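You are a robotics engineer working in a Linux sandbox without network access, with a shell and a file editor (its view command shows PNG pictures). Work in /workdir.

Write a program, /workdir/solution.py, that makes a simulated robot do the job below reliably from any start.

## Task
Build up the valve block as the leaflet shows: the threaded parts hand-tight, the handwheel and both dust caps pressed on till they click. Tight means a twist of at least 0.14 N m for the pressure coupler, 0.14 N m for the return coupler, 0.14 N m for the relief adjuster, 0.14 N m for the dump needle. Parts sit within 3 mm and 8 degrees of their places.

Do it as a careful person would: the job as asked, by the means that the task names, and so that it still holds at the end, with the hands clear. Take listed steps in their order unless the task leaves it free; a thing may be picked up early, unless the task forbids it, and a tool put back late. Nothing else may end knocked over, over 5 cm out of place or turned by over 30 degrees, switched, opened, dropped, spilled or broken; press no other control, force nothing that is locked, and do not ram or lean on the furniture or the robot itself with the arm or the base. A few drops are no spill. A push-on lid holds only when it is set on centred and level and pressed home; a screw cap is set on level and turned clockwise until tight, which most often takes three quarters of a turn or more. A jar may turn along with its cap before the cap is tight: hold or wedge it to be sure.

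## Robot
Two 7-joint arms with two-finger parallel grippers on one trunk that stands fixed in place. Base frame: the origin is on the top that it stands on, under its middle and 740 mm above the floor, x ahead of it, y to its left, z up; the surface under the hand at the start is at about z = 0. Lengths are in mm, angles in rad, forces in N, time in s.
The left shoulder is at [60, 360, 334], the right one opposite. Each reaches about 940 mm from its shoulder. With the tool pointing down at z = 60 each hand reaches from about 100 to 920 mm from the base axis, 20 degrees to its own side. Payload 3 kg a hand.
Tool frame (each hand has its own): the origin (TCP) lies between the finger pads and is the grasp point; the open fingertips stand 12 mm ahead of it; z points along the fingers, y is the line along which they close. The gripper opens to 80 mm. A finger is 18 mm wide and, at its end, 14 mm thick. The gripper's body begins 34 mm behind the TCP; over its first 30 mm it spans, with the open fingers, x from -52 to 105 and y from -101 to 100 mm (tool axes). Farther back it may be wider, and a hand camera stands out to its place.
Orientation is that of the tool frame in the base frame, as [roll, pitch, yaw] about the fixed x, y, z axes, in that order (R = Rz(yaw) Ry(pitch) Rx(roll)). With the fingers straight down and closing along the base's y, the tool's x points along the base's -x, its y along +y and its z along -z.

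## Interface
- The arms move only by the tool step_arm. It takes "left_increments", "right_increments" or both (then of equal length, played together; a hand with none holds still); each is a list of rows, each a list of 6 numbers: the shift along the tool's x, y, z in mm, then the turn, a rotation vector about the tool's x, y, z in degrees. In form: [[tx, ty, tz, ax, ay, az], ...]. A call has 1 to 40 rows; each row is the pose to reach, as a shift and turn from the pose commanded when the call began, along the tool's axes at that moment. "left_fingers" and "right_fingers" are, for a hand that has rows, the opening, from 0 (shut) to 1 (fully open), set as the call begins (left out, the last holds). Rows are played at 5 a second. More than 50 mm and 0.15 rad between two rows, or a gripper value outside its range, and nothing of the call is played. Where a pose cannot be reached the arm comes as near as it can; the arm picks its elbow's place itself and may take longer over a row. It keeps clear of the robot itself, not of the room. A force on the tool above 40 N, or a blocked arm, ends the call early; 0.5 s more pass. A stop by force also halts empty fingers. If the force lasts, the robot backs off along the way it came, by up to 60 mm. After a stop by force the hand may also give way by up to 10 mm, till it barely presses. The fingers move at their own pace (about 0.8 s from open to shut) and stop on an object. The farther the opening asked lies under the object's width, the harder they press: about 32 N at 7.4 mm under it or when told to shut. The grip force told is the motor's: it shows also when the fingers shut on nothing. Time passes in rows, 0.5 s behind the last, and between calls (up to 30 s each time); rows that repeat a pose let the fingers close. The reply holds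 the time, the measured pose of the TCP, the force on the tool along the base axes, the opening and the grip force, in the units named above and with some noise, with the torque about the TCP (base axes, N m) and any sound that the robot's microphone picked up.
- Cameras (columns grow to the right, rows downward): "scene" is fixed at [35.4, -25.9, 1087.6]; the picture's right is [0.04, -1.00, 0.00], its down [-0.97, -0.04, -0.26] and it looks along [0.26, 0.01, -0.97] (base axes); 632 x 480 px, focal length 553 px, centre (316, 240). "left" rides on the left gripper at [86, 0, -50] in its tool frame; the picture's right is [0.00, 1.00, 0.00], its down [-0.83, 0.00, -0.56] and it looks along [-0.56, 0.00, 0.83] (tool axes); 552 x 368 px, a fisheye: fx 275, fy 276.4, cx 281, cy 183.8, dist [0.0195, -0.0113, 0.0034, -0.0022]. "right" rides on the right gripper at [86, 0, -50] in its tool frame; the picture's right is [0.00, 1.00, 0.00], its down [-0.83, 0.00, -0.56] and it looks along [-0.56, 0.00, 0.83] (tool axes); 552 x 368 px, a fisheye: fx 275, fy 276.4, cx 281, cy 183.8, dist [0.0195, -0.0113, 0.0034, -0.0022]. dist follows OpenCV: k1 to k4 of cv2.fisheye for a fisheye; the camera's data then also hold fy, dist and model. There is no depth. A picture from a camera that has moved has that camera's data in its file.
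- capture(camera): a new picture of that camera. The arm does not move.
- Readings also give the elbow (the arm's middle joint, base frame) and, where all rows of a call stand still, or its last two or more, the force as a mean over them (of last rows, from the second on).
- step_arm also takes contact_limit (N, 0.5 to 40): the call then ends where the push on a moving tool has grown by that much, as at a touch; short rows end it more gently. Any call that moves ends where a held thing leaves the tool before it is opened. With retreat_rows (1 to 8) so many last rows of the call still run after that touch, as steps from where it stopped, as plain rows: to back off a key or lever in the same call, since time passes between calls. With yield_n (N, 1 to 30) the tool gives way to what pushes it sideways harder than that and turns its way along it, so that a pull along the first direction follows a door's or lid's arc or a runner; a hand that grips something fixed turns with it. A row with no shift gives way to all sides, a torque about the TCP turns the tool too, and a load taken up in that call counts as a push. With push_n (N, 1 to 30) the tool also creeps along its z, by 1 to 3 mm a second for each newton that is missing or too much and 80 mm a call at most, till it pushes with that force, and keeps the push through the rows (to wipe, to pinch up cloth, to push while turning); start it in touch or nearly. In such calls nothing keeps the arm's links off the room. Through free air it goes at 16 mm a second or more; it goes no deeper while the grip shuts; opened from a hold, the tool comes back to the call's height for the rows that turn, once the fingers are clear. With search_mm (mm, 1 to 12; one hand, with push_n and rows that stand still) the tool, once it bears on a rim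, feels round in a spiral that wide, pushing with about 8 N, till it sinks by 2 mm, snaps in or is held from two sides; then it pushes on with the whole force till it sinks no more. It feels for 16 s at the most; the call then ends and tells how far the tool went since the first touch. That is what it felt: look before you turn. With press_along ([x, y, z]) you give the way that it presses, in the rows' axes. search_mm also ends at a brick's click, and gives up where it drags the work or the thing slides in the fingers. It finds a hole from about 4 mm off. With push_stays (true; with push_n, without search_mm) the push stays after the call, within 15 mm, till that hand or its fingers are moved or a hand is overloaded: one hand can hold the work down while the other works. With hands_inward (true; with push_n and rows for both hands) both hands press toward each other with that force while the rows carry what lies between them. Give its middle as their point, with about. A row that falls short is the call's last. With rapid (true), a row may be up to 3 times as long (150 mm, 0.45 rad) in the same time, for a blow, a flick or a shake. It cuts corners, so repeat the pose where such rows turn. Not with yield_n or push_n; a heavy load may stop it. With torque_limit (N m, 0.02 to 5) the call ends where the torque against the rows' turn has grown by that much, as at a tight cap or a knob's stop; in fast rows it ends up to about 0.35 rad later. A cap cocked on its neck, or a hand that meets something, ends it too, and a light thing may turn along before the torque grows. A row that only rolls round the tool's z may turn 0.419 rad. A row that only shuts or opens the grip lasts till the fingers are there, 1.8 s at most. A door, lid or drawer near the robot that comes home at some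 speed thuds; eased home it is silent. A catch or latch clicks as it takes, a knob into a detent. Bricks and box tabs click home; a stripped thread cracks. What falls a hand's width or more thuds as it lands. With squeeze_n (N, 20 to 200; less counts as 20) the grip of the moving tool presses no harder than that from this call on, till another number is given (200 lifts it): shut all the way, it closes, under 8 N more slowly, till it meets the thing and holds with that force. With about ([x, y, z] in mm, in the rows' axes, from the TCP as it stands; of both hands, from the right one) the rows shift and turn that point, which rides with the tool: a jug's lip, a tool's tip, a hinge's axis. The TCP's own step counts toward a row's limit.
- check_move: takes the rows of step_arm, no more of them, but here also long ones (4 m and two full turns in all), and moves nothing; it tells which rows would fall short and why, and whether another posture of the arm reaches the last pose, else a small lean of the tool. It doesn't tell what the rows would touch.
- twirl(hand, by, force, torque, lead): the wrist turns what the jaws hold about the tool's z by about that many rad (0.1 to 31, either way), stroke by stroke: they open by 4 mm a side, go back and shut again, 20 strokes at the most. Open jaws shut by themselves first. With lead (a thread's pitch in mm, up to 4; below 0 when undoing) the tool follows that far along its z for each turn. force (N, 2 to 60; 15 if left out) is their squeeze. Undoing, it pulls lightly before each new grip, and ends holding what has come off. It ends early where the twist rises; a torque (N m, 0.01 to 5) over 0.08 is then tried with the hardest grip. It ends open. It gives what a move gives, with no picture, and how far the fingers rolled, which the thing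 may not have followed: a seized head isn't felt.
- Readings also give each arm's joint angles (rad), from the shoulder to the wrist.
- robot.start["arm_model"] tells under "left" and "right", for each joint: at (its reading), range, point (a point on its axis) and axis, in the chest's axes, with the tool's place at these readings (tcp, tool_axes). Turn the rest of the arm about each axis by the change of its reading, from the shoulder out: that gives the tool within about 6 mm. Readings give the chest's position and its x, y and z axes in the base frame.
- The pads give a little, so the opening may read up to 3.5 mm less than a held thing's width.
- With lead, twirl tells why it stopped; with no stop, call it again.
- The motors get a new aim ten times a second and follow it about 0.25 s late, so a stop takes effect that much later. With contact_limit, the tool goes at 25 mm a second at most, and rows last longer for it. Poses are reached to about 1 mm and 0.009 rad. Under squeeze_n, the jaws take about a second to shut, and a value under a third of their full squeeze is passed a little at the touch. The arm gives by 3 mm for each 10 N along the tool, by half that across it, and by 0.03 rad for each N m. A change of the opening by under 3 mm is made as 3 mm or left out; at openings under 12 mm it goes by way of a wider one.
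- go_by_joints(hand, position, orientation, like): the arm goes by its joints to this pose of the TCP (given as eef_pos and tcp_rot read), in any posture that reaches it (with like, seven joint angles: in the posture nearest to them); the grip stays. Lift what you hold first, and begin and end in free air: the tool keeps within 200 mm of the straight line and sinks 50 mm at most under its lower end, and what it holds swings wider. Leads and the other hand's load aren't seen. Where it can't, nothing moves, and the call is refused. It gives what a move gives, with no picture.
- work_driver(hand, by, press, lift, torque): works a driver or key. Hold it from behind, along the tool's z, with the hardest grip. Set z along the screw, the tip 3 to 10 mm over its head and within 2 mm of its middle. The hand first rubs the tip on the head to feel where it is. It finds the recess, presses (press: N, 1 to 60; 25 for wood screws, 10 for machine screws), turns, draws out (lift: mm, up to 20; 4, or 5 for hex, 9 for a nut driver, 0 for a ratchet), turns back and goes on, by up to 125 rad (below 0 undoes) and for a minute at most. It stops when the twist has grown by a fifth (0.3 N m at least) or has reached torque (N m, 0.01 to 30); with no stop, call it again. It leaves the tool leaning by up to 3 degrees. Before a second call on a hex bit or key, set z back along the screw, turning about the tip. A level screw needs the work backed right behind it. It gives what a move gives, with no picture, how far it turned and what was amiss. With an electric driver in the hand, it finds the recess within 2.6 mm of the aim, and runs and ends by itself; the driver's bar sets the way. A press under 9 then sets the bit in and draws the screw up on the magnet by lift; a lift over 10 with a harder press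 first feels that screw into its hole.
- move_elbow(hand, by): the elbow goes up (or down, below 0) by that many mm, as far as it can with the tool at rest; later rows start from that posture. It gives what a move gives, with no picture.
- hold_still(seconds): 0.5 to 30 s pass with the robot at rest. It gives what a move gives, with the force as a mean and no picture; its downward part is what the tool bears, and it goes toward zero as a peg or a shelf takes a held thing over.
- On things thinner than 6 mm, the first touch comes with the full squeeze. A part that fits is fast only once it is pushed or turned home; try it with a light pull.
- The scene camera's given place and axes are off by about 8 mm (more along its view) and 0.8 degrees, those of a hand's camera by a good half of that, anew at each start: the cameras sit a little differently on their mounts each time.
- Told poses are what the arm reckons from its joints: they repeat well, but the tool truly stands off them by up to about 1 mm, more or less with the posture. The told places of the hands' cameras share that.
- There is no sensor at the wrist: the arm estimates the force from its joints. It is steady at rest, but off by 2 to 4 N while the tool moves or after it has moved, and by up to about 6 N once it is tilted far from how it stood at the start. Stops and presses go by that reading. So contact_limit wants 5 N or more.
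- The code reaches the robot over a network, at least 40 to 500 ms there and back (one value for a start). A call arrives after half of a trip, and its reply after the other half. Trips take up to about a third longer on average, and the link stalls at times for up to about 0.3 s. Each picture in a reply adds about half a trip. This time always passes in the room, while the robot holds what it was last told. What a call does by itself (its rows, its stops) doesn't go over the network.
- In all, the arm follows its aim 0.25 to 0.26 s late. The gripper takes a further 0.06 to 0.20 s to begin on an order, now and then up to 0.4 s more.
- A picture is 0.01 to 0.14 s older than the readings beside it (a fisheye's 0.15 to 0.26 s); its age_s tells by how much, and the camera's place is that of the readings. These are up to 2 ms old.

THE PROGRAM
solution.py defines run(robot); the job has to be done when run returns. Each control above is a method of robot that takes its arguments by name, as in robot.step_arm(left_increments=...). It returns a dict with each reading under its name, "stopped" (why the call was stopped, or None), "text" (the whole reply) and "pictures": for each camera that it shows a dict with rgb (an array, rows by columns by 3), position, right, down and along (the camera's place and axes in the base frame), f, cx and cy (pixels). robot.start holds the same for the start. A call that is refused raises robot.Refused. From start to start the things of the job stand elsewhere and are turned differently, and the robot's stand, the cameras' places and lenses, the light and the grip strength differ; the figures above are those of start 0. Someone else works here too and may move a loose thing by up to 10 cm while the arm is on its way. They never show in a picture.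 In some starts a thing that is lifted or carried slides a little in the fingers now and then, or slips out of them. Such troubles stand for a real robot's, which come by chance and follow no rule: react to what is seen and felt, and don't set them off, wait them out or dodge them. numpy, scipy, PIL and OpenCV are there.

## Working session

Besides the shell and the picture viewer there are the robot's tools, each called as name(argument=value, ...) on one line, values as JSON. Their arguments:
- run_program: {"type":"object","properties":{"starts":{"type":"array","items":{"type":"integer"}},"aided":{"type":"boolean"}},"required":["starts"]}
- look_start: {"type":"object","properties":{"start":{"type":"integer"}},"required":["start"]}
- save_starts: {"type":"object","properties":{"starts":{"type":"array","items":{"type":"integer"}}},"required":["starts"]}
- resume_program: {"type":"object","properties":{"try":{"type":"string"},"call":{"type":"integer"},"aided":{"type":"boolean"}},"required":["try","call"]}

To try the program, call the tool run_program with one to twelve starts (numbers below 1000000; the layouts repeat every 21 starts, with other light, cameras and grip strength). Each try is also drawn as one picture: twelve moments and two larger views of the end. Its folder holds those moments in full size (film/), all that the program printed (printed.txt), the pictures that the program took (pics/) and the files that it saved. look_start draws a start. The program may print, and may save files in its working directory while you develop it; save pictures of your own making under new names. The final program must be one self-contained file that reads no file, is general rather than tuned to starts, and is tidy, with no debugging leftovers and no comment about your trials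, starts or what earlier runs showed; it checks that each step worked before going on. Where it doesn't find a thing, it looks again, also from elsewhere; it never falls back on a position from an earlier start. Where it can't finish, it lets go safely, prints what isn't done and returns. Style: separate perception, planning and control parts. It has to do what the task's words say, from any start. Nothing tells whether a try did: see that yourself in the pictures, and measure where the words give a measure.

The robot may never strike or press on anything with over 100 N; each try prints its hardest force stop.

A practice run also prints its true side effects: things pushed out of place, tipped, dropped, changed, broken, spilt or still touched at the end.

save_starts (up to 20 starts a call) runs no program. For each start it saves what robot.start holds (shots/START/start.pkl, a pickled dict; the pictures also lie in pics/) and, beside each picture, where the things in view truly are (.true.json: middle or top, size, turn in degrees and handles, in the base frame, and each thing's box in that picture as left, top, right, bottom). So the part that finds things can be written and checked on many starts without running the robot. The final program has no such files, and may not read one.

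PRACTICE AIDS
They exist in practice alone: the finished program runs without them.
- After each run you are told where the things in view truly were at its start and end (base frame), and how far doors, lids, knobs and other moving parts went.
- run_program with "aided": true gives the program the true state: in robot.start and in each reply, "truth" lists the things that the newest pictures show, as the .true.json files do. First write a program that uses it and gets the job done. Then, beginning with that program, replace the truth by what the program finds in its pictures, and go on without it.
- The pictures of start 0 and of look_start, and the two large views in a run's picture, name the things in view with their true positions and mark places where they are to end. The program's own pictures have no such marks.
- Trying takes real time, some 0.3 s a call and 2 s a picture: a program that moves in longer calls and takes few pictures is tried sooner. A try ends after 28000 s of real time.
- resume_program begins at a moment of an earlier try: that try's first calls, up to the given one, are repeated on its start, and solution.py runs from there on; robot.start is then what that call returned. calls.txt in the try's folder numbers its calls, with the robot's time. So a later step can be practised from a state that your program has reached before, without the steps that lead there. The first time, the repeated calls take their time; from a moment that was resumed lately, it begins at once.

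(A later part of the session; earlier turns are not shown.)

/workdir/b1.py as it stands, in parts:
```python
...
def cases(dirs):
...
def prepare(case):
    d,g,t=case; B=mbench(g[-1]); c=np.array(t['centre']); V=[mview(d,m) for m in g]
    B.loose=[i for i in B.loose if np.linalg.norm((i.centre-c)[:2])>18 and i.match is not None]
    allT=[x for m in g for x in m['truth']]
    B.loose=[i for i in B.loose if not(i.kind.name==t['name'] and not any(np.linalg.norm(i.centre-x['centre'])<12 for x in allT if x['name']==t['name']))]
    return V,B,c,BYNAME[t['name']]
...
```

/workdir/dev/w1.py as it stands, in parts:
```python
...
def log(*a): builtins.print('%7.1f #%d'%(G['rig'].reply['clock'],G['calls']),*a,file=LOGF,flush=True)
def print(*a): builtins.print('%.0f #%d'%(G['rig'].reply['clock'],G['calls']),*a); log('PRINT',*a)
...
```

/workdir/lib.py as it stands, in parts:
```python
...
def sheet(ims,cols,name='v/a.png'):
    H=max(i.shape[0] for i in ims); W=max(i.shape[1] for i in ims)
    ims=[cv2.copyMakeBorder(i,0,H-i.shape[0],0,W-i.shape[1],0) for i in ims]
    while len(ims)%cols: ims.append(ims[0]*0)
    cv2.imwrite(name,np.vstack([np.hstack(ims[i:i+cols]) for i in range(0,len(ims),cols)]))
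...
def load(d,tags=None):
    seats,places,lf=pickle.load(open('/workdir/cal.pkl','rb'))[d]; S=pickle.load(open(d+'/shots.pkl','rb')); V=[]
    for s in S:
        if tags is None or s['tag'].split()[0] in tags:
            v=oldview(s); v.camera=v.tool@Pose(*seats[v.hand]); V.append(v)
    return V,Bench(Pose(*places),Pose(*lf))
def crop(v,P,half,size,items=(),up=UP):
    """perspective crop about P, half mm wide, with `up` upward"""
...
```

```bash
cd /workdir && sed -n 385,412p runs/028_start14/log.txt | cut -c1-220; echo ...; sed -n 574,660p runs/028_start14/log.txt | cut -c1-200
```

```text
 1516.5 #884     step_arm right [ 275.5 -445.    83.3] yaw179 w 50.6 F [1.1, -2.4, 1.4] M [0.3, -0.15, 0.02]   
 1518.9 #885     step_arm right [ 257.6 -445.6   46.1] yaw179 w 50.6 F [1.6, -0.1, 0.8] M [0.12, -0.1, 0.13]   
 1518.9 #885 LOWERED short -0.1 miss [ 0.5 -0.7  0.1]
 1520.1 #886     step_arm right [ 257.4 -445.3   46. ] yaw179 w 29.0 F [1.6, 0.2, 0.8] M [0.15, -0.06, 0.12]   
 1522.5 #887     step_arm right [ 294.5 -445.1  127.2] yaw179 w 29.0 F [-0.1, -1.2, -1.9] M [0.3, -0.25, 0.13]   
 1522.5 #887 insert
 1526.5 #890     step_arm right [318.7 -44.5 138.2] yaw-75 w 29.0 F [0.6, -1.8, -0.7] M [0.32, -0.04, 0.23]   
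 1527.6 #892 HELD right pressure coupler c[319.  -44.7 124.6] tilt0.3 m0.00 s0 ERR[ 1.1 -0.8 -0.2] ttilt0 pitch 24 drift [-0.2 -0.4 -0.1] yaw -75
 1529.4 #893     step_arm right [318.8 -43.9 133.4] yaw-75 w 29.0 F [1.9, -2.5, -1.9] M [0.22, -0.05, 0.08]   
 1530.2 #894     step_arm right [317.7 -44.1 125.4] yaw-75 w 28.8 F [1.0, -4.1, -0.3] M [0.63, -0.11, 0.1]   
 1534.2 #895     step_arm right [318.7 -44.  104.7] yaw-75 w 28.8 F [0.5, -1.5, -2.6] M [0.29, -0.15, 0.14]  stopped in row 16 (right hand): contact 
 1534.2 #895 LOWERED short 2.7 miss [ 1.3 -0.2 -2.3]
 1535.8 #896     step_arm right [318.1 -43.8 126.2] yaw-75 w 28.8 F [0.7, -1.3, -2.6] M [0.23, -0.14, -0.04]   
 1536.7 #897     step_arm right [318.9 -43.3 133.5] yaw-75 w 28.8 F [-0.1, -0.4, -2.1] M [0.32, -0.19, 0.01]   
 1537.5 #898     step_arm right [319.7 -43.8 125.9] yaw-75 w 28.8 F [2.6, -2.6, -1.0] M [0.4, 0.07, -0.08]   
 1539.3 #899     step_arm right [320.1 -43.  120.1] yaw-75 w 28.8 F [-0.8, -1.2, 1.4] M [0.18, -0.24, 0.01]  stopped in row 6 (right hand): contact 
 1539.3 #899 LOWERED short 18.1 miss [  7.3  -0.7 -16.5]
 1540.3 #900     step_arm right [319.8 -43.2 126. ] yaw-75 w 28.8 F [1.5, -2.2, -2.6] M [0.24, -0.1, -0.05]   
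 1541.2 #901     step_arm right [317.1 -43.3 132.3] yaw-75 w 28.8 F [-0.5, -2.8, -3.0] M [0.18, -0.16, 0.05]   
 1542.0 #902     step_arm right [317.4 -43.9 126.3] yaw-75 w 28.8 F [0.3, -0.5, 0.1] M [0.23, -0.07, 0.12]   
 1546.2 #903     step_arm right [318.5 -44.5 102.8] yaw-75 w 28.8 F [2.1, -1.3, -3.4] M [0.37, 0.02, -0.06]  stopped in row 17 (right hand): contact 
 1546.2 #903 LOWERED short 0.8 miss [ 1.3 -0.9 -0.2]
 1547.3 #904     step_arm right [317.  -43.5 103. ] yaw-75 w 42.9 F [2.0, -2.3, 0.5] M [0.37, 0.01, -0.07]   
 1549.1 #905     step_arm right [318.3 -43.5 153.4] yaw-75 w 42.9 F [0.3, -2.5, -4.3] M [0.13, -0.19, 0.03]   
 1549.1 #905 ===== pressure coupler at P
 1549.1 #905 screw
 1555.7 #910     step_arm right [318.  -44.1 101.7] yaw-70 w 46.0 F [1.6, -1.3, 1.2] M [0.16, 0.12, 0.01]   
 1564.1 #911     twirl right [318.2 -44.1 101.9] yaw170 w 45.1 F [0.2, 0.1, 0.0] M [-0.06, -0.09, 0.11] {'fingers rolled': 2.094, 'strokes': 2}  
...
 2184.7 #1130 GAUGE relief adjuster at RELIEF 50.5 home 51 true ([51.0, 88.0], 0, [-0.1, 0.1])
 2184.7 #1130 ===== dump needle at DUMP
 2195.8 #1134     step_arm right [ 354.  -486.    98.1] yaw-164 w 80.1 F [1.2, -1.3, 1.1] M [0.33, -0.07, 0.02]   
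 2204.3 #1141 inspect dump needle c[ 326.2 -450.9   28. ] tilt0.0 m0.42 s1173 ERR[0.2 1.1 0. ] ttilt0
 2204.3 #1141 plan ('right', 'pitch 15>15', 'w24.0 o43.6 cost 2.0 1.6 tot 4.8', 'to', [262.0, -116.0, 77.0]) cpu 340
 2208.7 #1144     step_arm right [ 340.6 -455.    84.3] yaw-15 w 44.0 F [1.0, -3.3, 0.4] M [0.44, -0.01, -0.01]   
 2209.8 #1146 confirm dump needle c[ 326.2 -451.2   28. ] tilt0.0 m0.44 s1874 ERR[-0.1 -0.8  0. ] ttilt0
 2210.9 #1147     step_arm right [ 339.6 -454.9   80.3] yaw-15 w 44.0 F [1.3, -3.5, 0.1] M [0.46, 0.11, 0.03]   
 2211.8 #1148     step_arm right [ 336.8 -453.8   72.1] yaw-15 w 44.0 F [0.7, -3.5, 1.5] M [0.42, -0.04, -0.07]   
 2214.2 #1149     step_arm right [ 326.  -451.5   30.8] yaw-15 w 44.0 F [1.0, -2.6, 0.3] M [0.39, -0.05, 0.02]   
 2214.2 #1149 LOWERED short 0.8 miss [-0.3  0.3 -0.8]
 2215.4 #1150     step_arm right [ 325.9 -451.5   30.7] yaw-15 w 23.8 F [1.1, -2.5, 0.4] M [0.42, -0.05, 0.02]   
 2217.8 #1151     step_arm right [ 346.8 -456.2  107.6] yaw-15 w 23.8 F [0.2, -2.3, -3.2] M [0.27, 0.05, 0.02]   
 2217.8 #1151 insert
 2222.7 #1154     step_arm right [ 262.4 -115.7  108. ] yaw15 w 23.8 F [1.1, -2.1, 0.6] M [0.34, -0.06, -0.06]   
 2223.8 #1156 HELD right dump needle c[ 262.3 -115.9  106.1] tilt0.2 m0.00 s0 ERR[-0.7 -0.3  0.1] ttilt0 pitch 15 drift [ 0.1 -0.3 -0.1] yaw 15
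 2224.8 #1157     step_arm right [ 262.3 -116.1  103.4] yaw15 w 23.8 F [1.4, -2.5, -0.6] M [0.36, -0.05, 0.03]   
 2225.6 #1158     step_arm right [ 262.3 -115.    96.1] yaw15 w 23.8 F [0.3, -3.2, -0.1] M [0.39, -0.17, 0.01]   
 2228.8 #1159     step_arm right [ 261.4 -116.2   79.4] yaw15 w 23.8 F [-1.0, -0.9, 2.1] M [0.21, -0.22, 0.04]  stopped in row 13 (right hand): contact 
 2228.8 #1159 LOWERED short 2.4 miss [-1.5  0.2 -2. ]
 2230.2 #1160     step_arm right [ 261.9 -115.    96.3] yaw15 w 23.8 F [0.5, -1.8, -3.9] M [0.17, -0.18, -0.11]   
 2231.0 #1161     step_arm right [ 263.2 -115.8  102.7] yaw15 w 23.8 F [0.8, -2.2, -4.7] M [0.21, -0.16, -0.02]   
 2231.8 #1162     step_arm right [ 262.8 -114.4   96.3] yaw15 w 23.8 F [2.2, -4.1, -1.6] M [0.39, -0.02, 0.02]   
 2234.8 #1163     step_arm right [ 262.8 -115.5   81.4] yaw15 w 23.8 F [-0.7, -3.9, 2.6] M [0.37, -0.14, -0.02]  stopped in row 12 (right hand): contact 
 2234.8 #1163 LOWERED short 4.4 miss [-1.5  0.1 -4.1]
 2236.1 #1164     step_arm right [ 263.2 -115.6   96.7] yaw15 w 23.8 F [1.9, -1.6, -3.0] M [0.26, 0.04, -0.17]   
 2236.9 #1165     step_arm right [ 261.5 -115.5  103.3] yaw15 w 23.8 F [-0.2, -1.7, -1.9] M [0.27, -0.21, -0.02]   
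 2237.7 #1166     step_arm right [ 260.6 -115.6   96. ] yaw15 w 23.8 F [0.2, -3.4, 0.4] M [0.57, -0.13, -0.05]   
 2240.9 #1167     step_arm right [ 261.3 -116.1   79.6] yaw15 w 23.8 F [-0.4, -2.4, 1.8] M [0.25, -0.01, 0.1]  stopped in row 13 (right hand): contact 
 2240.9 #1167 LOWERED short 2.6 miss [-0.6  0.5 -2.5]
 2241.9 #1168     step_arm right [ 261.  -116.2   80.1] yaw15 w 23.8 F [1.8, -1.1, 0.3] M [0.2, 0.08, -0.03]  stopped in row 2 (right hand): the force on the tool passed its limit at 47 N (the reading
 2242.8 #1169     step_arm right [ 260.7 -116.2   80.8] yaw15 w 23.8 F [0.5, -0.6, -1.0] M [0.06, -0.1, -0.03]  stopped in row 2 (right hand): the force on the tool passed its limit at 48 N (the readi
 2244.1 #1170     step_arm right [ 264.  -116.3   97. ] yaw15 w 23.8 F [0.5, -2.3, -2.4] M [0.37, -0.05, 0.01]   
 2246.9 #1171     step_arm right [ 263.5 -116.4   84.1] yaw15 w 23.8 F [1.0, -2.9, -1.0] M [0.41, 0.03, -0.01]  stopped in row 11 (right hand): contact 
 2246.9 #1171 LOWERED short 7.1 miss [-1.3 -0.1 -7. ]
 2248.1 #1172     step_arm right [ 263.  -116.4   96.2] yaw15 w 23.8 F [2.9, -3.0, -2.6] M [0.24, 0.23, -0.1]   
 2248.9 #1173     step_arm right [ 262.5 -114.8  102.9] yaw15 w 23.8 F [0.8, -3.6, -3.1] M [0.3, -0.06, -0.02]   
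 2249.8 #1174     step_arm right [ 261.4 -114.7   95.8] yaw15 w 23.8 F [1.2, -1.1, -0.5] M [0.13, -0.03, -0.06]   
 2252.6 #1175     step_arm right [ 262.  -114.9   83.2] yaw15 w 23.8 F [-0.9, -1.7, 0.6] M [0.15, -0.12, 0.08]  stopped in row 11 (right hand): contact 
 2252.6 #1175 LOWERED short 6.2 miss [-1.7  0.2 -5.9]
 2253.8 #1176     step_arm right [ 261.7 -114.9   96. ] yaw15 w 23.8 F [0.4, -2.6, -3.0] M [0.12, -0.16, 0.06]   
 2254.6 #1177     step_arm right [ 262.  -116.7  102.9] yaw15 w 23.8 F [0.7, -2.1, -2.0] M [0.18, 0.04, -0.03]   
 2255.4 #1178     step_arm right [ 261.6 -116.7   96.3] yaw15 w 23.8 F [-0.5, -3.8, 1.0] M [0.48, -0.17, -0.1]   
 2258.4 #1179     step_arm right [ 260.7 -116.    80.9] yaw15 w 23.8 F [-0.7, -1.9, 1.3] M [0.3, -0.07, 0.04]  stopped in row 12 (right hand): contact 
 2258.4 #1179 LOWERED short 3.9 miss [-1.7 -1.  -3.5]
 2259.4 #1180     step_arm right [ 260.8 -116.2   81.6] yaw15 w 23.8 F [-3.0, -2.7, 4.3] M [0.14, -0.34, 0.03]  stopped in row 2 (right hand): the force on the tool passed its limit at 50 N (the readi
 2260.6 #1181     step_arm right [ 263.2 -114.3  103.3] yaw15 w 23.8 F [2.5, -1.5, -3.6] M [0.29, 0.19, -0.01]   
 2261.4 #1182     step_arm right [ 262.9 -114.1   96. ] yaw15 w 23.8 F [1.2, -2.7, -0.9] M [0.36, -0.17, 0.07]   
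 2263.9 #1183     step_arm right [ 264.1 -113.5   85. ] yaw15 w 23.8 F [2.3, -2.0, 1.4] M [0.23, 0.05, 0.1]  stopped in row 10 (right hand): contact 
 2263.9 #1183 LOWERED short 8.0 miss [-1.4 -0.3 -7.9]
 2265.1 #1184     step_arm right [ 263.1 -113.8   95.6] yaw15 w 23.8 F [1.6, -1.6, -1.9] M [0.21, -0.05, 0.0]   
 2266.2 #1185     step_arm right [ 259.8 -117.   102.2] yaw15 w 23.8 F [2.3, -1.9, -1.5] M [0.23, 0.06, -0.02]   
 2267.0 #1186     step_arm right [ 260.7 -116.2   96.7] yaw15 w 23.8 F [-0.2, -1.9, 0.2] M [0.22, -0.26, 0.01]   
 2270.1 #1187     step_arm right [ 260.3 -116.3   81.9] yaw15 w 23.8 F [-1.9, -2.2, -0.1] M [0.15, -0.04, -0.08]  stopped in row 12 (right hand): contact 
 2270.1 #1187 LOWERED short 4.9 miss [-1.  -0.2 -4.7]
 2271.0 #1188     step_arm right [ 260.2 -116.3   82.7] yaw15 w 23.5 F [-0.5, -3.3, 4.5] M [0.28, -0.11, -0.08]  stopped in row 2 (right hand): the force on the tool passed its limit at 50 N (the read
 2272.2 #1189     step_arm right [ 264.4 -116.7  103. ] yaw15 w 23.5 F [1.2, -2.8, -2.0] M [0.37, -0.11, 0.0]   
 2273.0 #1190     step_arm right [ 263.9 -116.3   95.8] yaw15 w 23.5 F [1.1, -4.4, -0.6] M [0.5, 0.08, -0.09]   
 2275.3 #1191     step_arm right [ 264.7 -116.1   86. ] yaw15 w 23.5 F [0.1, -0.9, -2.1] M [0.15, 0.04, 0.03]  stopped in row 9 (right hand): contact 
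 2275.3 #1191 LOWERED short 9.0 miss [-1.9 -0.2 -8.8]
 2276.5 #1192     step_arm right [ 263.9 -116.3   96.1] yaw15 w 23.5 F [0.2, -0.6, -3.4] M [0.12, -0.01, 0.07]   
 2277.5 #1193     step_arm right [ 261.  -114.5  103. ] yaw15 w 23.5 F [-0.5, -2.5, -3.2] M [0.33, 0.03, -0.13]   
 2278.3 #1194     step_arm right [ 261.1 -113.3   96.7] yaw15 w 23.5 F [-1.8, -1.4, 0.1] M [0.28, -0.33, 0.0]   
 2280.9 #1195     step_arm right [ 261.4 -113.4   85.7] yaw15 w 23.5 F [1.2, -3.5, 3.1] M [0.39, -0.03, 0.02]  stopped in row 9 (right hand): contact 
 2280.9 #1195 LOWERED short 8.7 miss [-1.6 -0.5 -8.5]
 2282.1 #1196     step_arm right [ 260.7 -114.3   96.4] yaw15 w 23.5 F [0.7, -0.9, -1.9] M [0.0, -0.08, 0.04]   
 2283.1 #1197     step_arm right [ 262.7 -117.9  103.4] yaw15 w 23.5 F [1.7, -1.9, -2.1] M [0.24, 0.09, -0.08]   
 2283.9 #1198     step_arm right [ 261.6 -118.6   95.7] yaw15 w 23.5 F [0.5, -2.5, -1.0] M [0.4, -0.1, -0.03]   
 2286.3 #1199     step_arm right [ 263.3 -116.7   85.9] yaw15 w 23.5 F [-1.3, -3.0, -0.3] M [0.4, -0.29, 0.13]  stopped in row 9 (right hand): contact 
 2286.3 #1199 LOWERED short 8.9 miss [-1.  -1.  -8.9]
 2287.5 #1200     step_arm right [ 262.7 -117.5   95.9] yaw15 w 23.5 F [1.5, -2.7, -1.8] M [0.34, 0.1, 0.11]   
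 2288.3 #1201     step_arm right [ 263.5 -114.3  103.3] yaw15 w 23.5 F [1.8, -3.6, -1.0] M [0.46, 0.05, 0.02]   
 2289.2 #1202     step_arm right [ 262.1 -116.1   95.8] yaw15 w 23.5 F [1.6, -1.5, -1.4] M [0.31, 0.13, 0.04]   
 2291.6 #1203     step_arm right [ 261.9 -115.7   85.7] yaw15 w 23.5 F [-0.5, -2.4, 2.5] M [0.37, -0.07, 0.05]  stopped in row 9 (right hand): contact 
 2291.6 #1203 LOWERED short 8.7 miss [-2.5 -0.2 -8.3]
 2292.6 #1204     step_arm right [ 262.  -115.6   85.7] yaw15 w 37.6 F [0.7, -2.0, 1.2] M [0.38, -0.08, 0.04]   
 2295.0 #1205     step_arm right [ 263.  -114.2  171.2] yaw15 w 37.6 F [0.1, -1.7, -2.0] M [0.27, -0.16, 0.03]   
 2295.0 #1205 ===== dump needle at DUMP
 2295.0 #1205 screw
 2316.7 #1213     step_arm left [ 262.4 -116.1   82.5] yaw-120 w 38.1 F [-1.6, 0.4, 0.7] M [-0.12, 0.14, 0.23]   
 2323.4 #1214     twirl left [ 262.  -116.1   81.3] yaw180 w 41.1 F [1.1, 0.0, 0.8] M [0.19, 0.22, 0.25] {'fingers rolled': 1.047, 'strokes': 1}  
 2324.7 #1215     step_arm left [ 262.  -115.9   80.9] yaw-119 w 41.1 F [0.7, -1.2, 1.5] M [0.15, 0.15, 0.16]   
 2331.1 #1216     twirl left [ 262.1 -116.1   80.9] yaw180 w 40.9 F [-0.8, 0.5, 0.0] M [-0.03, -0.06, 0.16] {'fingers rolled': 1.047, 'strokes': 1}  
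 2332.3 #1217     step_arm left [ 262.4 -115.8   80.9] yaw-119 w 40.9 F [1.1, -0.7, 0.1] M [0.14, 0.3, 0.17]   
 2339.3 #1218     twirl left [ 262.  -116.2   80.7] yaw-180 w 40.7 F [-0.7, -0.9, 1.1] M [0.12, 0.04, 0.38] {'fingers rolled': 1.047, 'strokes': 1}  
 2340.5 #1219     step_arm left [ 262.1 -115.7   81. ] yaw-119 w 40.7 F [0.4, 0.5, 0.4] M [-0.13, 0.15, -0.07]   
 2346.9 #1220     twirl left [ 261.4 -115.8   80.8] yaw-180 w 40.7 F [0.1, -0.6, 0.9] M [0.18, 0.0, 0.03] {'fingers rolled': 1.047, 'strokes': 1}  
```

```bash
cd /workdir && cat > e9.py <<'E'
import glob,re,collections,sys
D=collections.defaultdict(list)
for f in sorted(sum([glob.glob('runs/%s*/log.txt'%a) for a in sys.argv[1:]],[])):
    cur=None; step=None
    for l in open(f):
        if '=====' in l: step=l.split('===== ')[1].strip(); cur=None
        elif l.rstrip().endswith(' insert'): cur=[]; D[step].append(cur)
        elif 'LOWERED' in l and cur is not None: cur.append(float(l.split('short ')[1].split()[0]))
        elif 'PRINT' in l or 'inspect' in l: cur=None
for k,v in D.items():
    v=[x for x in v if x]; one=sorted(x[0] for x in v if len(x)==1)
    print(k,len(v),'single',one[0],one[len(one)//2],one[-1],'multi',[x for x in v if len(x)>1])
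E
python e9.py 022 024 025 028
```

```text
check poppet at P 20 single -0.4 0.2 0.8 multi [[7.8, -0.3], [3.6, 4.3, 0.2], [4.7, 5.2, 1.0]]
check poppet at T 21 single -0.8 0.1 0.6 multi [[4.3, -0.5], [3.0, 3.9, 0.4], [4.6, 0.0]]
relief poppet at RELIEF 20 single -1.3 -0.0 1.2 multi [[4.2, 5.1, -0.5], [3.3, 3.7, -0.5], [3.2, 3.5, 19.3, 3.5, 3.3, 3.1, 3.4, 3.1, 3.3, 3.0, 19.0, 18.7]]
check spring at P 21 single -0.6 -0.1 0.7 multi []
check spring at T 19 single -0.5 0.2 1.5 multi []
relief spring at RELIEF 20 single -1.0 0.1 1.2 multi []
pressure coupler at P 20 single 0.0 1.2 2.2 multi [[3.4, 5.6, 3.7, 3.8, 6.5, 4.2, 21.1, 21.1, 7.3, 20.8, 4.3, 4.4], [3.4, 4.5, 2.6, 1.5], [2.7, 18.1, 0.8]]
return coupler at T 19 single 0.4 1.3 2.1 multi [[19.7, 19.7, 19.5, 19.7, 19.5, 19.6, 19.4, 3.5, 19.4, 19.2, 19.5, 3.7], [18.4, 18.5, 3.0, 19.3, 2.6, 19.8, 19.9, 4.5, 20.4, 19.7, 20.2, 5.3], [3.8, 16.4, 1.5]]
relief adjuster at RELIEF 19 single -0.2 1.0 1.9 multi [[3.0, 5.6, 3.4, 3.4, 6.1, 4.2, 21.3, 20.9, 21.3, 21.3, 20.8, 4.2]]
dump needle at DUMP 19 single 1.0 1.6 2.1 multi [[2.2, 2.3, 2.9, 3.3, 5.5, 3.3, 5.9, 3.8, 6.1, 4.0, 6.5, 4.3], [2.4, 4.4, 2.6, 7.1, 6.2, 3.9, 8.0, 4.9, 9.0, 8.7, 8.9, 8.7]]
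dump handwheel at DUMP 19 single -0.7 0.1 0.8 multi [[8.9, 10.7, 9.6, 10.1, 9.6, 0.3], [7.5, 8.1, 0.2], [17.3, 17.4, 18.2, 19.0, 17.5, 19.1, 16.5, 18.8, 17.4, 17.5, 18.9]]
pressure dust cap at P 19 single -0.8 0.1 1.3 multi [[2.8, 3.0, -0.1], [3.3, 3.8, 2.3, 3.1, 7.2, 3.5, 7.5, 2.1], [4.6, 4.4, 4.6, 4.4, 4.4, 4.3, 4.3, 4.5, 4.4, 4.5, 4.4, 4.4], [4.8, 4.9, 4.7, 4.8, 4.7, 4.6, 4.8, 4.8, 4.7, 4.8, 4.6, 4.8]]
return dust cap at T 16 single -0.4 0.3 0.8 multi []
```

```bash
cd /workdir && grep -n "PRINT" runs/028_start13/log.txt runs/028_start20/log.txt | cut -c1-170
```

```text
runs/028_start13/log.txt:87:  421.2 #234 PRINT relief poppet at RELIEF: forced drop
runs/028_start13/log.txt:116:  486.8 #273 PRINT check spring at P: forced drop
runs/028_start13/log.txt:128:  549.2 #296 PRINT check spring at P: the hand did not get all the way down to the check spring
runs/028_start13/log.txt:177:  718.4 #375 PRINT check spring at T: forced drop
runs/028_start13/log.txt:227:  855.7 #462 PRINT relief spring at RELIEF: forced drop
runs/028_start13/log.txt:242:  921.1 #501 PRINT relief spring at RELIEF: the hand did not get all the way down to the relief spring
runs/028_start13/log.txt:310: 1089.4 #602 PRINT pressure coupler at P: forced drop
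runs/028_start13/log.txt:400: 1454.6 #750 PRINT return coupler at T: the hand did not get all the way down to the return coupler
runs/028_start13/log.txt:414: 1530.2 #780 PRINT return coupler at T: the hand did not get all the way down to the return coupler
runs/028_start13/log.txt:427: 1576.4 #803 PRINT return coupler at T: the hand did not get all the way down to the return coupler
runs/028_start13/log.txt:440: 1615.2 #824 PRINT return coupler at T: the hand did not get all the way down to the return coupler
runs/028_start13/log.txt:453: 1709.4 #862 PRINT return coupler at T: the hand did not get all the way down to the return coupler
runs/028_start13/log.txt:466: 1747.7 #883 PRINT return coupler at T: the hand did not get all the way down to the return coupler
runs/028_start13/log.txt:479: 1787.2 #905 PRINT return coupler at T: the hand did not get all the way down to the return coupler
runs/028_start13/log.txt:569: 2098.5 #1033 PRINT relief adjuster at RELIEF: forced drop
runs/028_start13/log.txt:641: 2390.6 #1142 PRINT dump needle at DUMP: forced drop
runs/028_start13/log.txt:796: 3057.6 #1355 PRINT pressure dust cap at P: forced drop
runs/028_start13/log.txt:921: 3403.3 #1535 PRINT pressure dust cap at P: it stood 8 mm too high
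runs/028_start13/log.txt:1041: 3654.3 #1676 PRINT pressure dust cap at P: it stood 8 mm too high
runs/028_start13/log.txt:1092: 3816.2 #1753 PRINT return dust cap at T: cannot bring a camera to where it is needed
runs/028_start13/log.txt:1094: 3816.2 #1753 PRINT return dust cap at T: cannot bring a camera to where it is needed
runs/028_start13/log.txt:1096: 3816.2 #1753 PRINT return dust cap at T: cannot bring a camera to where it is needed
runs/028_start13/log.txt:1112: 3864.7 #1777 PRINT return dust cap at T: forced drop
runs/028_start13/log.txt:1143: 3969.6 #1838 PRINT The valve block is built up.
runs/028_start13/log.txt:1144: 3969.6 #1838 PRINT cpu 1451 mem 311
runs/028_start20/log.txt:18:  302.9 #155 PRINT check poppet at P: forced drop
runs/028_start20/log.txt:47:  399.0 #196 PRINT check poppet at T: forced drop
runs/028_start20/log.txt:97:  564.2 #282 PRINT relief poppet at RELIEF: forced drop
runs/028_start20/log.txt:111:  638.2 #318 PRINT relief poppet at RELIEF: the hand did not get all the way down to the relief poppet
runs/028_start20/log.txt:124:  677.9 #337 PRINT relief poppet at RELIEF: the hand did not get all the way down to the relief poppet
runs/028_start20/log.txt:137:  712.9 #354 PRINT relief poppet at RELIEF: the hand did not get all the way down to the relief poppet
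runs/028_start20/log.txt:150:  752.4 #373 PRINT relief poppet at RELIEF: the hand did not get all the way down to the relief poppet
runs/028_start20/log.txt:163:  785.7 #391 PRINT relief poppet at RELIEF: the hand did not get all the way down to the relief poppet
runs/028_start20/log.txt:176:  822.9 #410 PRINT relief poppet at RELIEF: the hand did not get all the way down to the relief poppet
runs/028_start20/log.txt:247: 1051.6 #512 PRINT check spring at P: forced drop
runs/028_start20/log.txt:299: 1268.3 #623 PRINT check spring at T: forced drop
runs/028_start20/log.txt:360: 1419.8 #704 PRINT pressure coupler at P: forced drop
runs/028_start20/log.txt:434: 1722.0 #816 PRINT return coupler at T: forced drop
runs/028_start20/log.txt:642: 2564.3 #1089 PRINT dump handwheel at DUMP: forced drop
runs/028_start20/log.txt:656: 2668.4 #1129 PRINT dump handwheel at DUMP: the hand did not get all the way down to the dump handwheel
runs/028_start20/log.txt:748: 2896.2 #1236 PRINT dump handwheel at DUMP: the dump handwheel at DUMP does not go in
runs/028_start20/log.txt:830: 3165.2 #1363 PRINT return dust cap at T: forced drop
runs/028_start20/log.txt:840: 3210.6 #1380 PRINT The valve block is built up.
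runs/028_start20/log.txt:841: 3210.6 #1380 PRINT cpu 403 mem 305
```

```bash
cd /workdir && sed -n 780,1125p runs/028_start13/log.txt | grep -v "step_arm\|LOWERED" | cut -c1-230
```

```text
 3006.3 #1330 GAUGE dump handwheel at DUMP 86.7 home 86 true ([86.0, 103.0], 0, [-0.3, 0.0])
 3006.3 #1330 ===== pressure dust cap at P
 3030.1 #1342 inspect pressure dust cap c[  16.3 -504.     9. ] tilt0.0 m0.83 s1267 ERR[0.3 0.  0. ] ttilt0
 3030.1 #1342 plan ('right', 'pitch 45>45', 'w30.4 o51.0 cost 3.0 0.9 tot 6.2', 'to', [268.0, -194.0, 127.0]) cpu 433
 3044.5 #1348 confirm pressure dust cap c[  16. -504.    9.] tilt0.0 m0.86 s2230 ERR[0. 0. 0.] ttilt0
 3053.1 #1353 insert
 3057.6 #1355 FORCED DROP pressure dust cap [ 289.5 -221.3  168.7]
 3057.6 #1355 PRINT pressure dust cap at P: forced drop
 3058.5 #1356 ===== pressure dust cap at P
 3100.2 #1380 searched pressure dust cap ['pressure dust cap c[ 353.1 -252.1    9. ] tilt180.0 m0.85 s3456 ERR[ 0.1 -0.1  0. ] ttilt180']
 3109.2 #1385 BLOCKED left found no clear way for the arm [0.66, 0.77, 0.49, 1.67, -0.2, 0.82, -1.64] [-2.1, -0.1, 0.0, 1.9, 0.0, 1.3, -0.8]
 3149.7 #1398 inspect pressure dust cap c[ 353.1 -252.1    9. ] tilt180.0 m0.87 s3393 ERR[ 0.1 -0.1  0. ] ttilt180
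 3149.7 #1398 plan None cpu 526
 3149.7 #1398 plan None cpu 627
 3149.7 #1398 plan None cpu 698
 3149.7 #1398 plan ('right', 'pitch 28>62', 'w30.4 o51.0 cost 6.2 3.0 tot 17.8', 'to', [257.0, -524.0, 40.0]) cpu 792
 3187.0 #1404 confirm pressure dust cap c[ 353.1 -252.1    9. ] tilt180.0 m0.87 s4434 ERR[ 0.1 -0.  -0.1] ttilt180
 3194.4 #1409 set_down
 3232.1 #1428 inspect pressure dust cap c[ 239.5 -404.    39.2] tilt90.0 m0.80 s1619 ERR[-0.5  1.   0.2] ttilt92
 3232.1 #1428 plan ('right', 'pitch 42>48', 'w30.4 o51.0 cost 0.8 1.1 tot 3.7', 'to', [268.0, -194.0, 126.0]) cpu 795
 3250.1 #1436 confirm pressure dust cap c[ 239.8 -404.    39.2] tilt90.0 m0.81 s2324 ERR[0.5 1.  0.2] ttilt92
 3259.8 #1441 insert
 3269.0 #1447 HELD right pressure dust cap c[ 268.4 -194.3  143.3] tilt0.1 m0.00 s0 ERR[-0.6  0.3  0.3] ttilt178 pitch 48 drift [ 0.1  0.2 -0.1] yaw 0
 3332.6 #1496 ===== pressure dust cap at P
 3332.6 #1496 gauge
 3353.2 #1506 GAUGE pressure dust cap at P 116.0 home 108.5 true ([116.0, 134.0], 180, [-0.3, -2.0])
 3373.7 #1517 examined pressure dust cap c[ 268.3 -196.   125. ] tilt0.0 m0.00 s0 ERR[ 0.3  0.  -0. ] ttilt180
 3373.7 #1517 plan ('right', 'pitch 19>19', 'w30.4 o51.0 cost 1.0 1.9 tot 4.4', 'to', [420.0, -480.0, 16.0]) cpu 801
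 3381.6 #1522 confirm pressure dust cap c[ 268.3 -195.7  125. ] tilt0.0 m0.88 s2584 ERR[-0.4  0.1 -0.1] ttilt180
 3388.4 #1527 set_down
 3403.3 #1535 PRINT pressure dust cap at P: it stood 8 mm too high
 3403.3 #1535 ===== pressure dust cap at P
 3414.4 #1544 inspect pressure dust cap c[ 420.9 -479.6    9. ] tilt180.0 m0.87 s2470 ERR[-0.1 -0.6  0. ] ttilt180
 3414.4 #1544 plan None cpu 1066
 3414.4 #1544 plan ('right', 'pitch 22>68', 'w30.4 o51.0 cost 1.7 3.1 tot 5.7', 'to', [246.0, -527.0, 40.0]) cpu 1076
 3448.9 #1549 confirm pressure dust cap c[ 420.6 -479.6    9. ] tilt180.0 m0.87 s3575 ERR[ 0.3  0.7 -0.1] ttilt180
 3456.8 #1554 set_down
 3484.0 #1570 inspect pressure dust cap c[ 240.2 -526.4   39.2] tilt90.0 m0.81 s1619 ERR[ 0.2 -0.4  0.2] ttilt90
 3484.0 #1570 plan ('right', 'pitch 26>64', 'w30.4 o51.0 cost 0.5 1.1 tot 3.2', 'to', [268.0, -194.0, 126.0]) cpu 1078
 3493.0 #1576 confirm pressure dust cap c[ 240.2 -526.1   39.2] tilt90.0 m0.81 s2383 ERR[ 0.1 -0.  -0.3] ttilt90
 3501.4 #1581 insert
 3510.3 #1587 HELD right pressure dust cap c[ 268.  -194.3  143.8] tilt0.2 m0.00 s0 ERR[ 0.8  0.  -0.1] ttilt178 pitch 63 drift [-0.1 -0.  -0.2] yaw -90
 3571.9 #1636 ===== pressure dust cap at P
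 3571.9 #1636 gauge
 3592.4 #1646 GAUGE pressure dust cap at P 116.0 home 108.5 true ([116.0, 134.0], 180, [-0.3, -1.0])
 3601.5 #1653 examined pressure dust cap c[ 268.3 -194.8  125. ] tilt0.0 m0.00 s0 ERR[ 0.3  0.2 -0. ] ttilt180
 3601.5 #1653 plan ('right', 'pitch 17>17', 'w30.4 o51.0 cost 1.0 2.4 tot 5.6', 'to', [420.0, -480.0, 16.0]) cpu 1092
 3633.5 #1663 confirm pressure dust cap c[ 268.6 -194.8  125. ] tilt0.0 m0.87 s2733 ERR[-0.6 -0.1 -0.2] ttilt180
 3640.7 #1668 set_down
 3654.3 #1676 PRINT pressure dust cap at P: it stood 8 mm too high
 3654.3 #1676 ===== pressure dust cap at P
 3663.1 #1684 inspect pressure dust cap c[ 418.8 -478.8    9. ] tilt180.0 m0.88 s2631 ERR[-0.2  0.2  0. ] ttilt180
 3663.1 #1684 plan None cpu 1398
 3663.1 #1684 plan ('right', 'pitch 49>41', 'w30.4 o51.0 cost 3.0 3.2 tot 7.4', 'to', [246.0, -527.0, 40.0]) cpu 1431
 3700.8 #1690 confirm pressure dust cap c[ 418.8 -479.1    9. ] tilt180.0 m0.87 s3718 ERR[-0.  -0.2 -0. ] ttilt180
 3709.6 #1695 set_down
 3738.6 #1712 inspect pressure dust cap c[ 242.5 -517.9   39.2] tilt90.0 m0.79 s1803 ERR[0.5 0.1 0.2] ttilt90
 3738.6 #1712 plan ('right', 'pitch 0>90', 'w30.4 o51.0 cost 0.0 0.6 tot 4.8', 'to', [268.0, -194.0, 126.0]) cpu 1436
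 3752.1 #1719 confirm pressure dust cap c[ 242.5 -518.2   39.2] tilt90.0 m0.80 s2792 ERR[-0.5  0.  -0.2] ttilt90
 3759.6 #1724 insert
 3759.6 #1724   !! go_by_joints right the robot refused: it found no way there; nothing moved [ 238.  -515.3   95.2] [-1.78, 0.26, 1.26, 2.76, 2.46, -0.39, -2.56] [-1.43, -0.02, 0.82, 2.71, 1.6, 0.16, -1.68]
 3776.1 #1735 HELD right pressure dust cap c[ 268.1 -193.9  143.5] tilt0.0 m0.00 s0 ERR[ 0.5 -0.1  0.9] ttilt1 pitch 90 drift [-0.1  0.1 -0.1] yaw -94
 3784.1 #1740 ===== pressure dust cap at P
 3784.1 #1740 gauge
 3816.2 #1753 GAUGE pressure dust cap at P 108.7 home 108.5 true ([108.0, 126.0], 0, [-0.3, -0.0])
 3816.2 #1753 ===== return dust cap at T
 3816.2 #1753 PRINT return dust cap at T: cannot bring a camera to where it is needed
 3816.2 #1753 ===== return dust cap at T
 3816.2 #1753 PRINT return dust cap at T: cannot bring a camera to where it is needed
 3816.2 #1753 ===== return dust cap at T
 3816.2 #1753 PRINT return dust cap at T: cannot bring a camera to where it is needed
 3816.2 #1753 ===== return dust cap at T
 3839.7 #1764 inspect return dust cap c[ 126.3 -463.2   11.5] tilt0.0 m0.80 s1157 ERR[ 0.3  0.8 -0.5] ttilt0
 3839.7 #1764 plan ('right', 'pitch 54>54', 'w26.6 o46.6 cost 4.5 0.9 tot 7.2', 'to', [268.0, -266.0, 112.0]) cpu 1443
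 3852.7 #1770 confirm return dust cap c[ 126.  -464.4   11.5] tilt0.0 m0.83 s2055 ERR[-0.6 -0.1 -0. ] ttilt0
 3862.1 #1775 insert
 3864.7 #1777 FORCED DROP return dust cap [ 215.4 -531.2  113.4]
 3864.7 #1777 PRINT return dust cap at T: forced drop
 3865.5 #1778 ===== return dust cap at T
 3885.5 #1794 searched return dust cap ['return dust cap c[ 216.6 -532.    35.5] tilt0.0 m0.74 s2377 ERR[ 0.6  0.  -0.5] ttilt0']
 3897.4 #1802 inspect return dust cap c[ 216.2 -532.    35.5] tilt0.0 m0.78 s1536 ERR[ 0.2  0.  -0.5] ttilt0
 3897.4 #1802 plan ('right', 'pitch 25>25', 'w26.6 o46.6 cost 1.7 1.7 tot 5.0', 'to', [268.0, -266.0, 108.0]) cpu 1451
 3906.6 #1807 confirm return dust cap c[ 216.5 -532.3   35.5] tilt0.0 m0.79 s2424 ERR[-0.7  0.1  0.2] ttilt0
```

```bash
cd /workdir && export OMP_NUM_THREADS=1; cat > e10.py <<'E'
from b1 import *
N=cases(sorted(glob.glob('runs/028*')))
N=[c for c in N if 'cap' in c[2]['name'] or 'wheel' in c[2]['name']]; N=[c for c in N if c[2]['tilt']>5]
C=pickle.load(open('cases.pkl','rb'))[:337]; pickle.dump(C+N,open('cases.pkl','wb')); ims=[]
for i,c in enumerate(C+N):
    t=c[2]
    if 'cap' in t['name'] and 20<t['tilt']<160:
        V,B,p,k=prepare(c); ims.append(np.vstack([crop(v,p,30,170) for v in V])); print(i,c[0],t['name'],t['centre'],t['tilt'],t['yaw'])
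sheet(ims,8)
E
python e10.py
```

```text
14 runs/024_start15 pressure dust cap [451.0, -4.0, 15.0] 90 163.0
53 runs/024_start37 return dust cap [350.0, -228.0, 13.0] 90 -97.0
65 runs/024_start5 return dust cap [32.0, -152.0, 13.0] 90 55.0
338 runs/028_start13 pressure dust cap [240.0, -405.0, 39.0] 92 -102.0
340 runs/028_start13 pressure dust cap [240.0, -526.0, 39.0] 90 -119.0
342 runs/028_start13 pressure dust cap [242.0, -518.0, 39.0] 90 60.0
```

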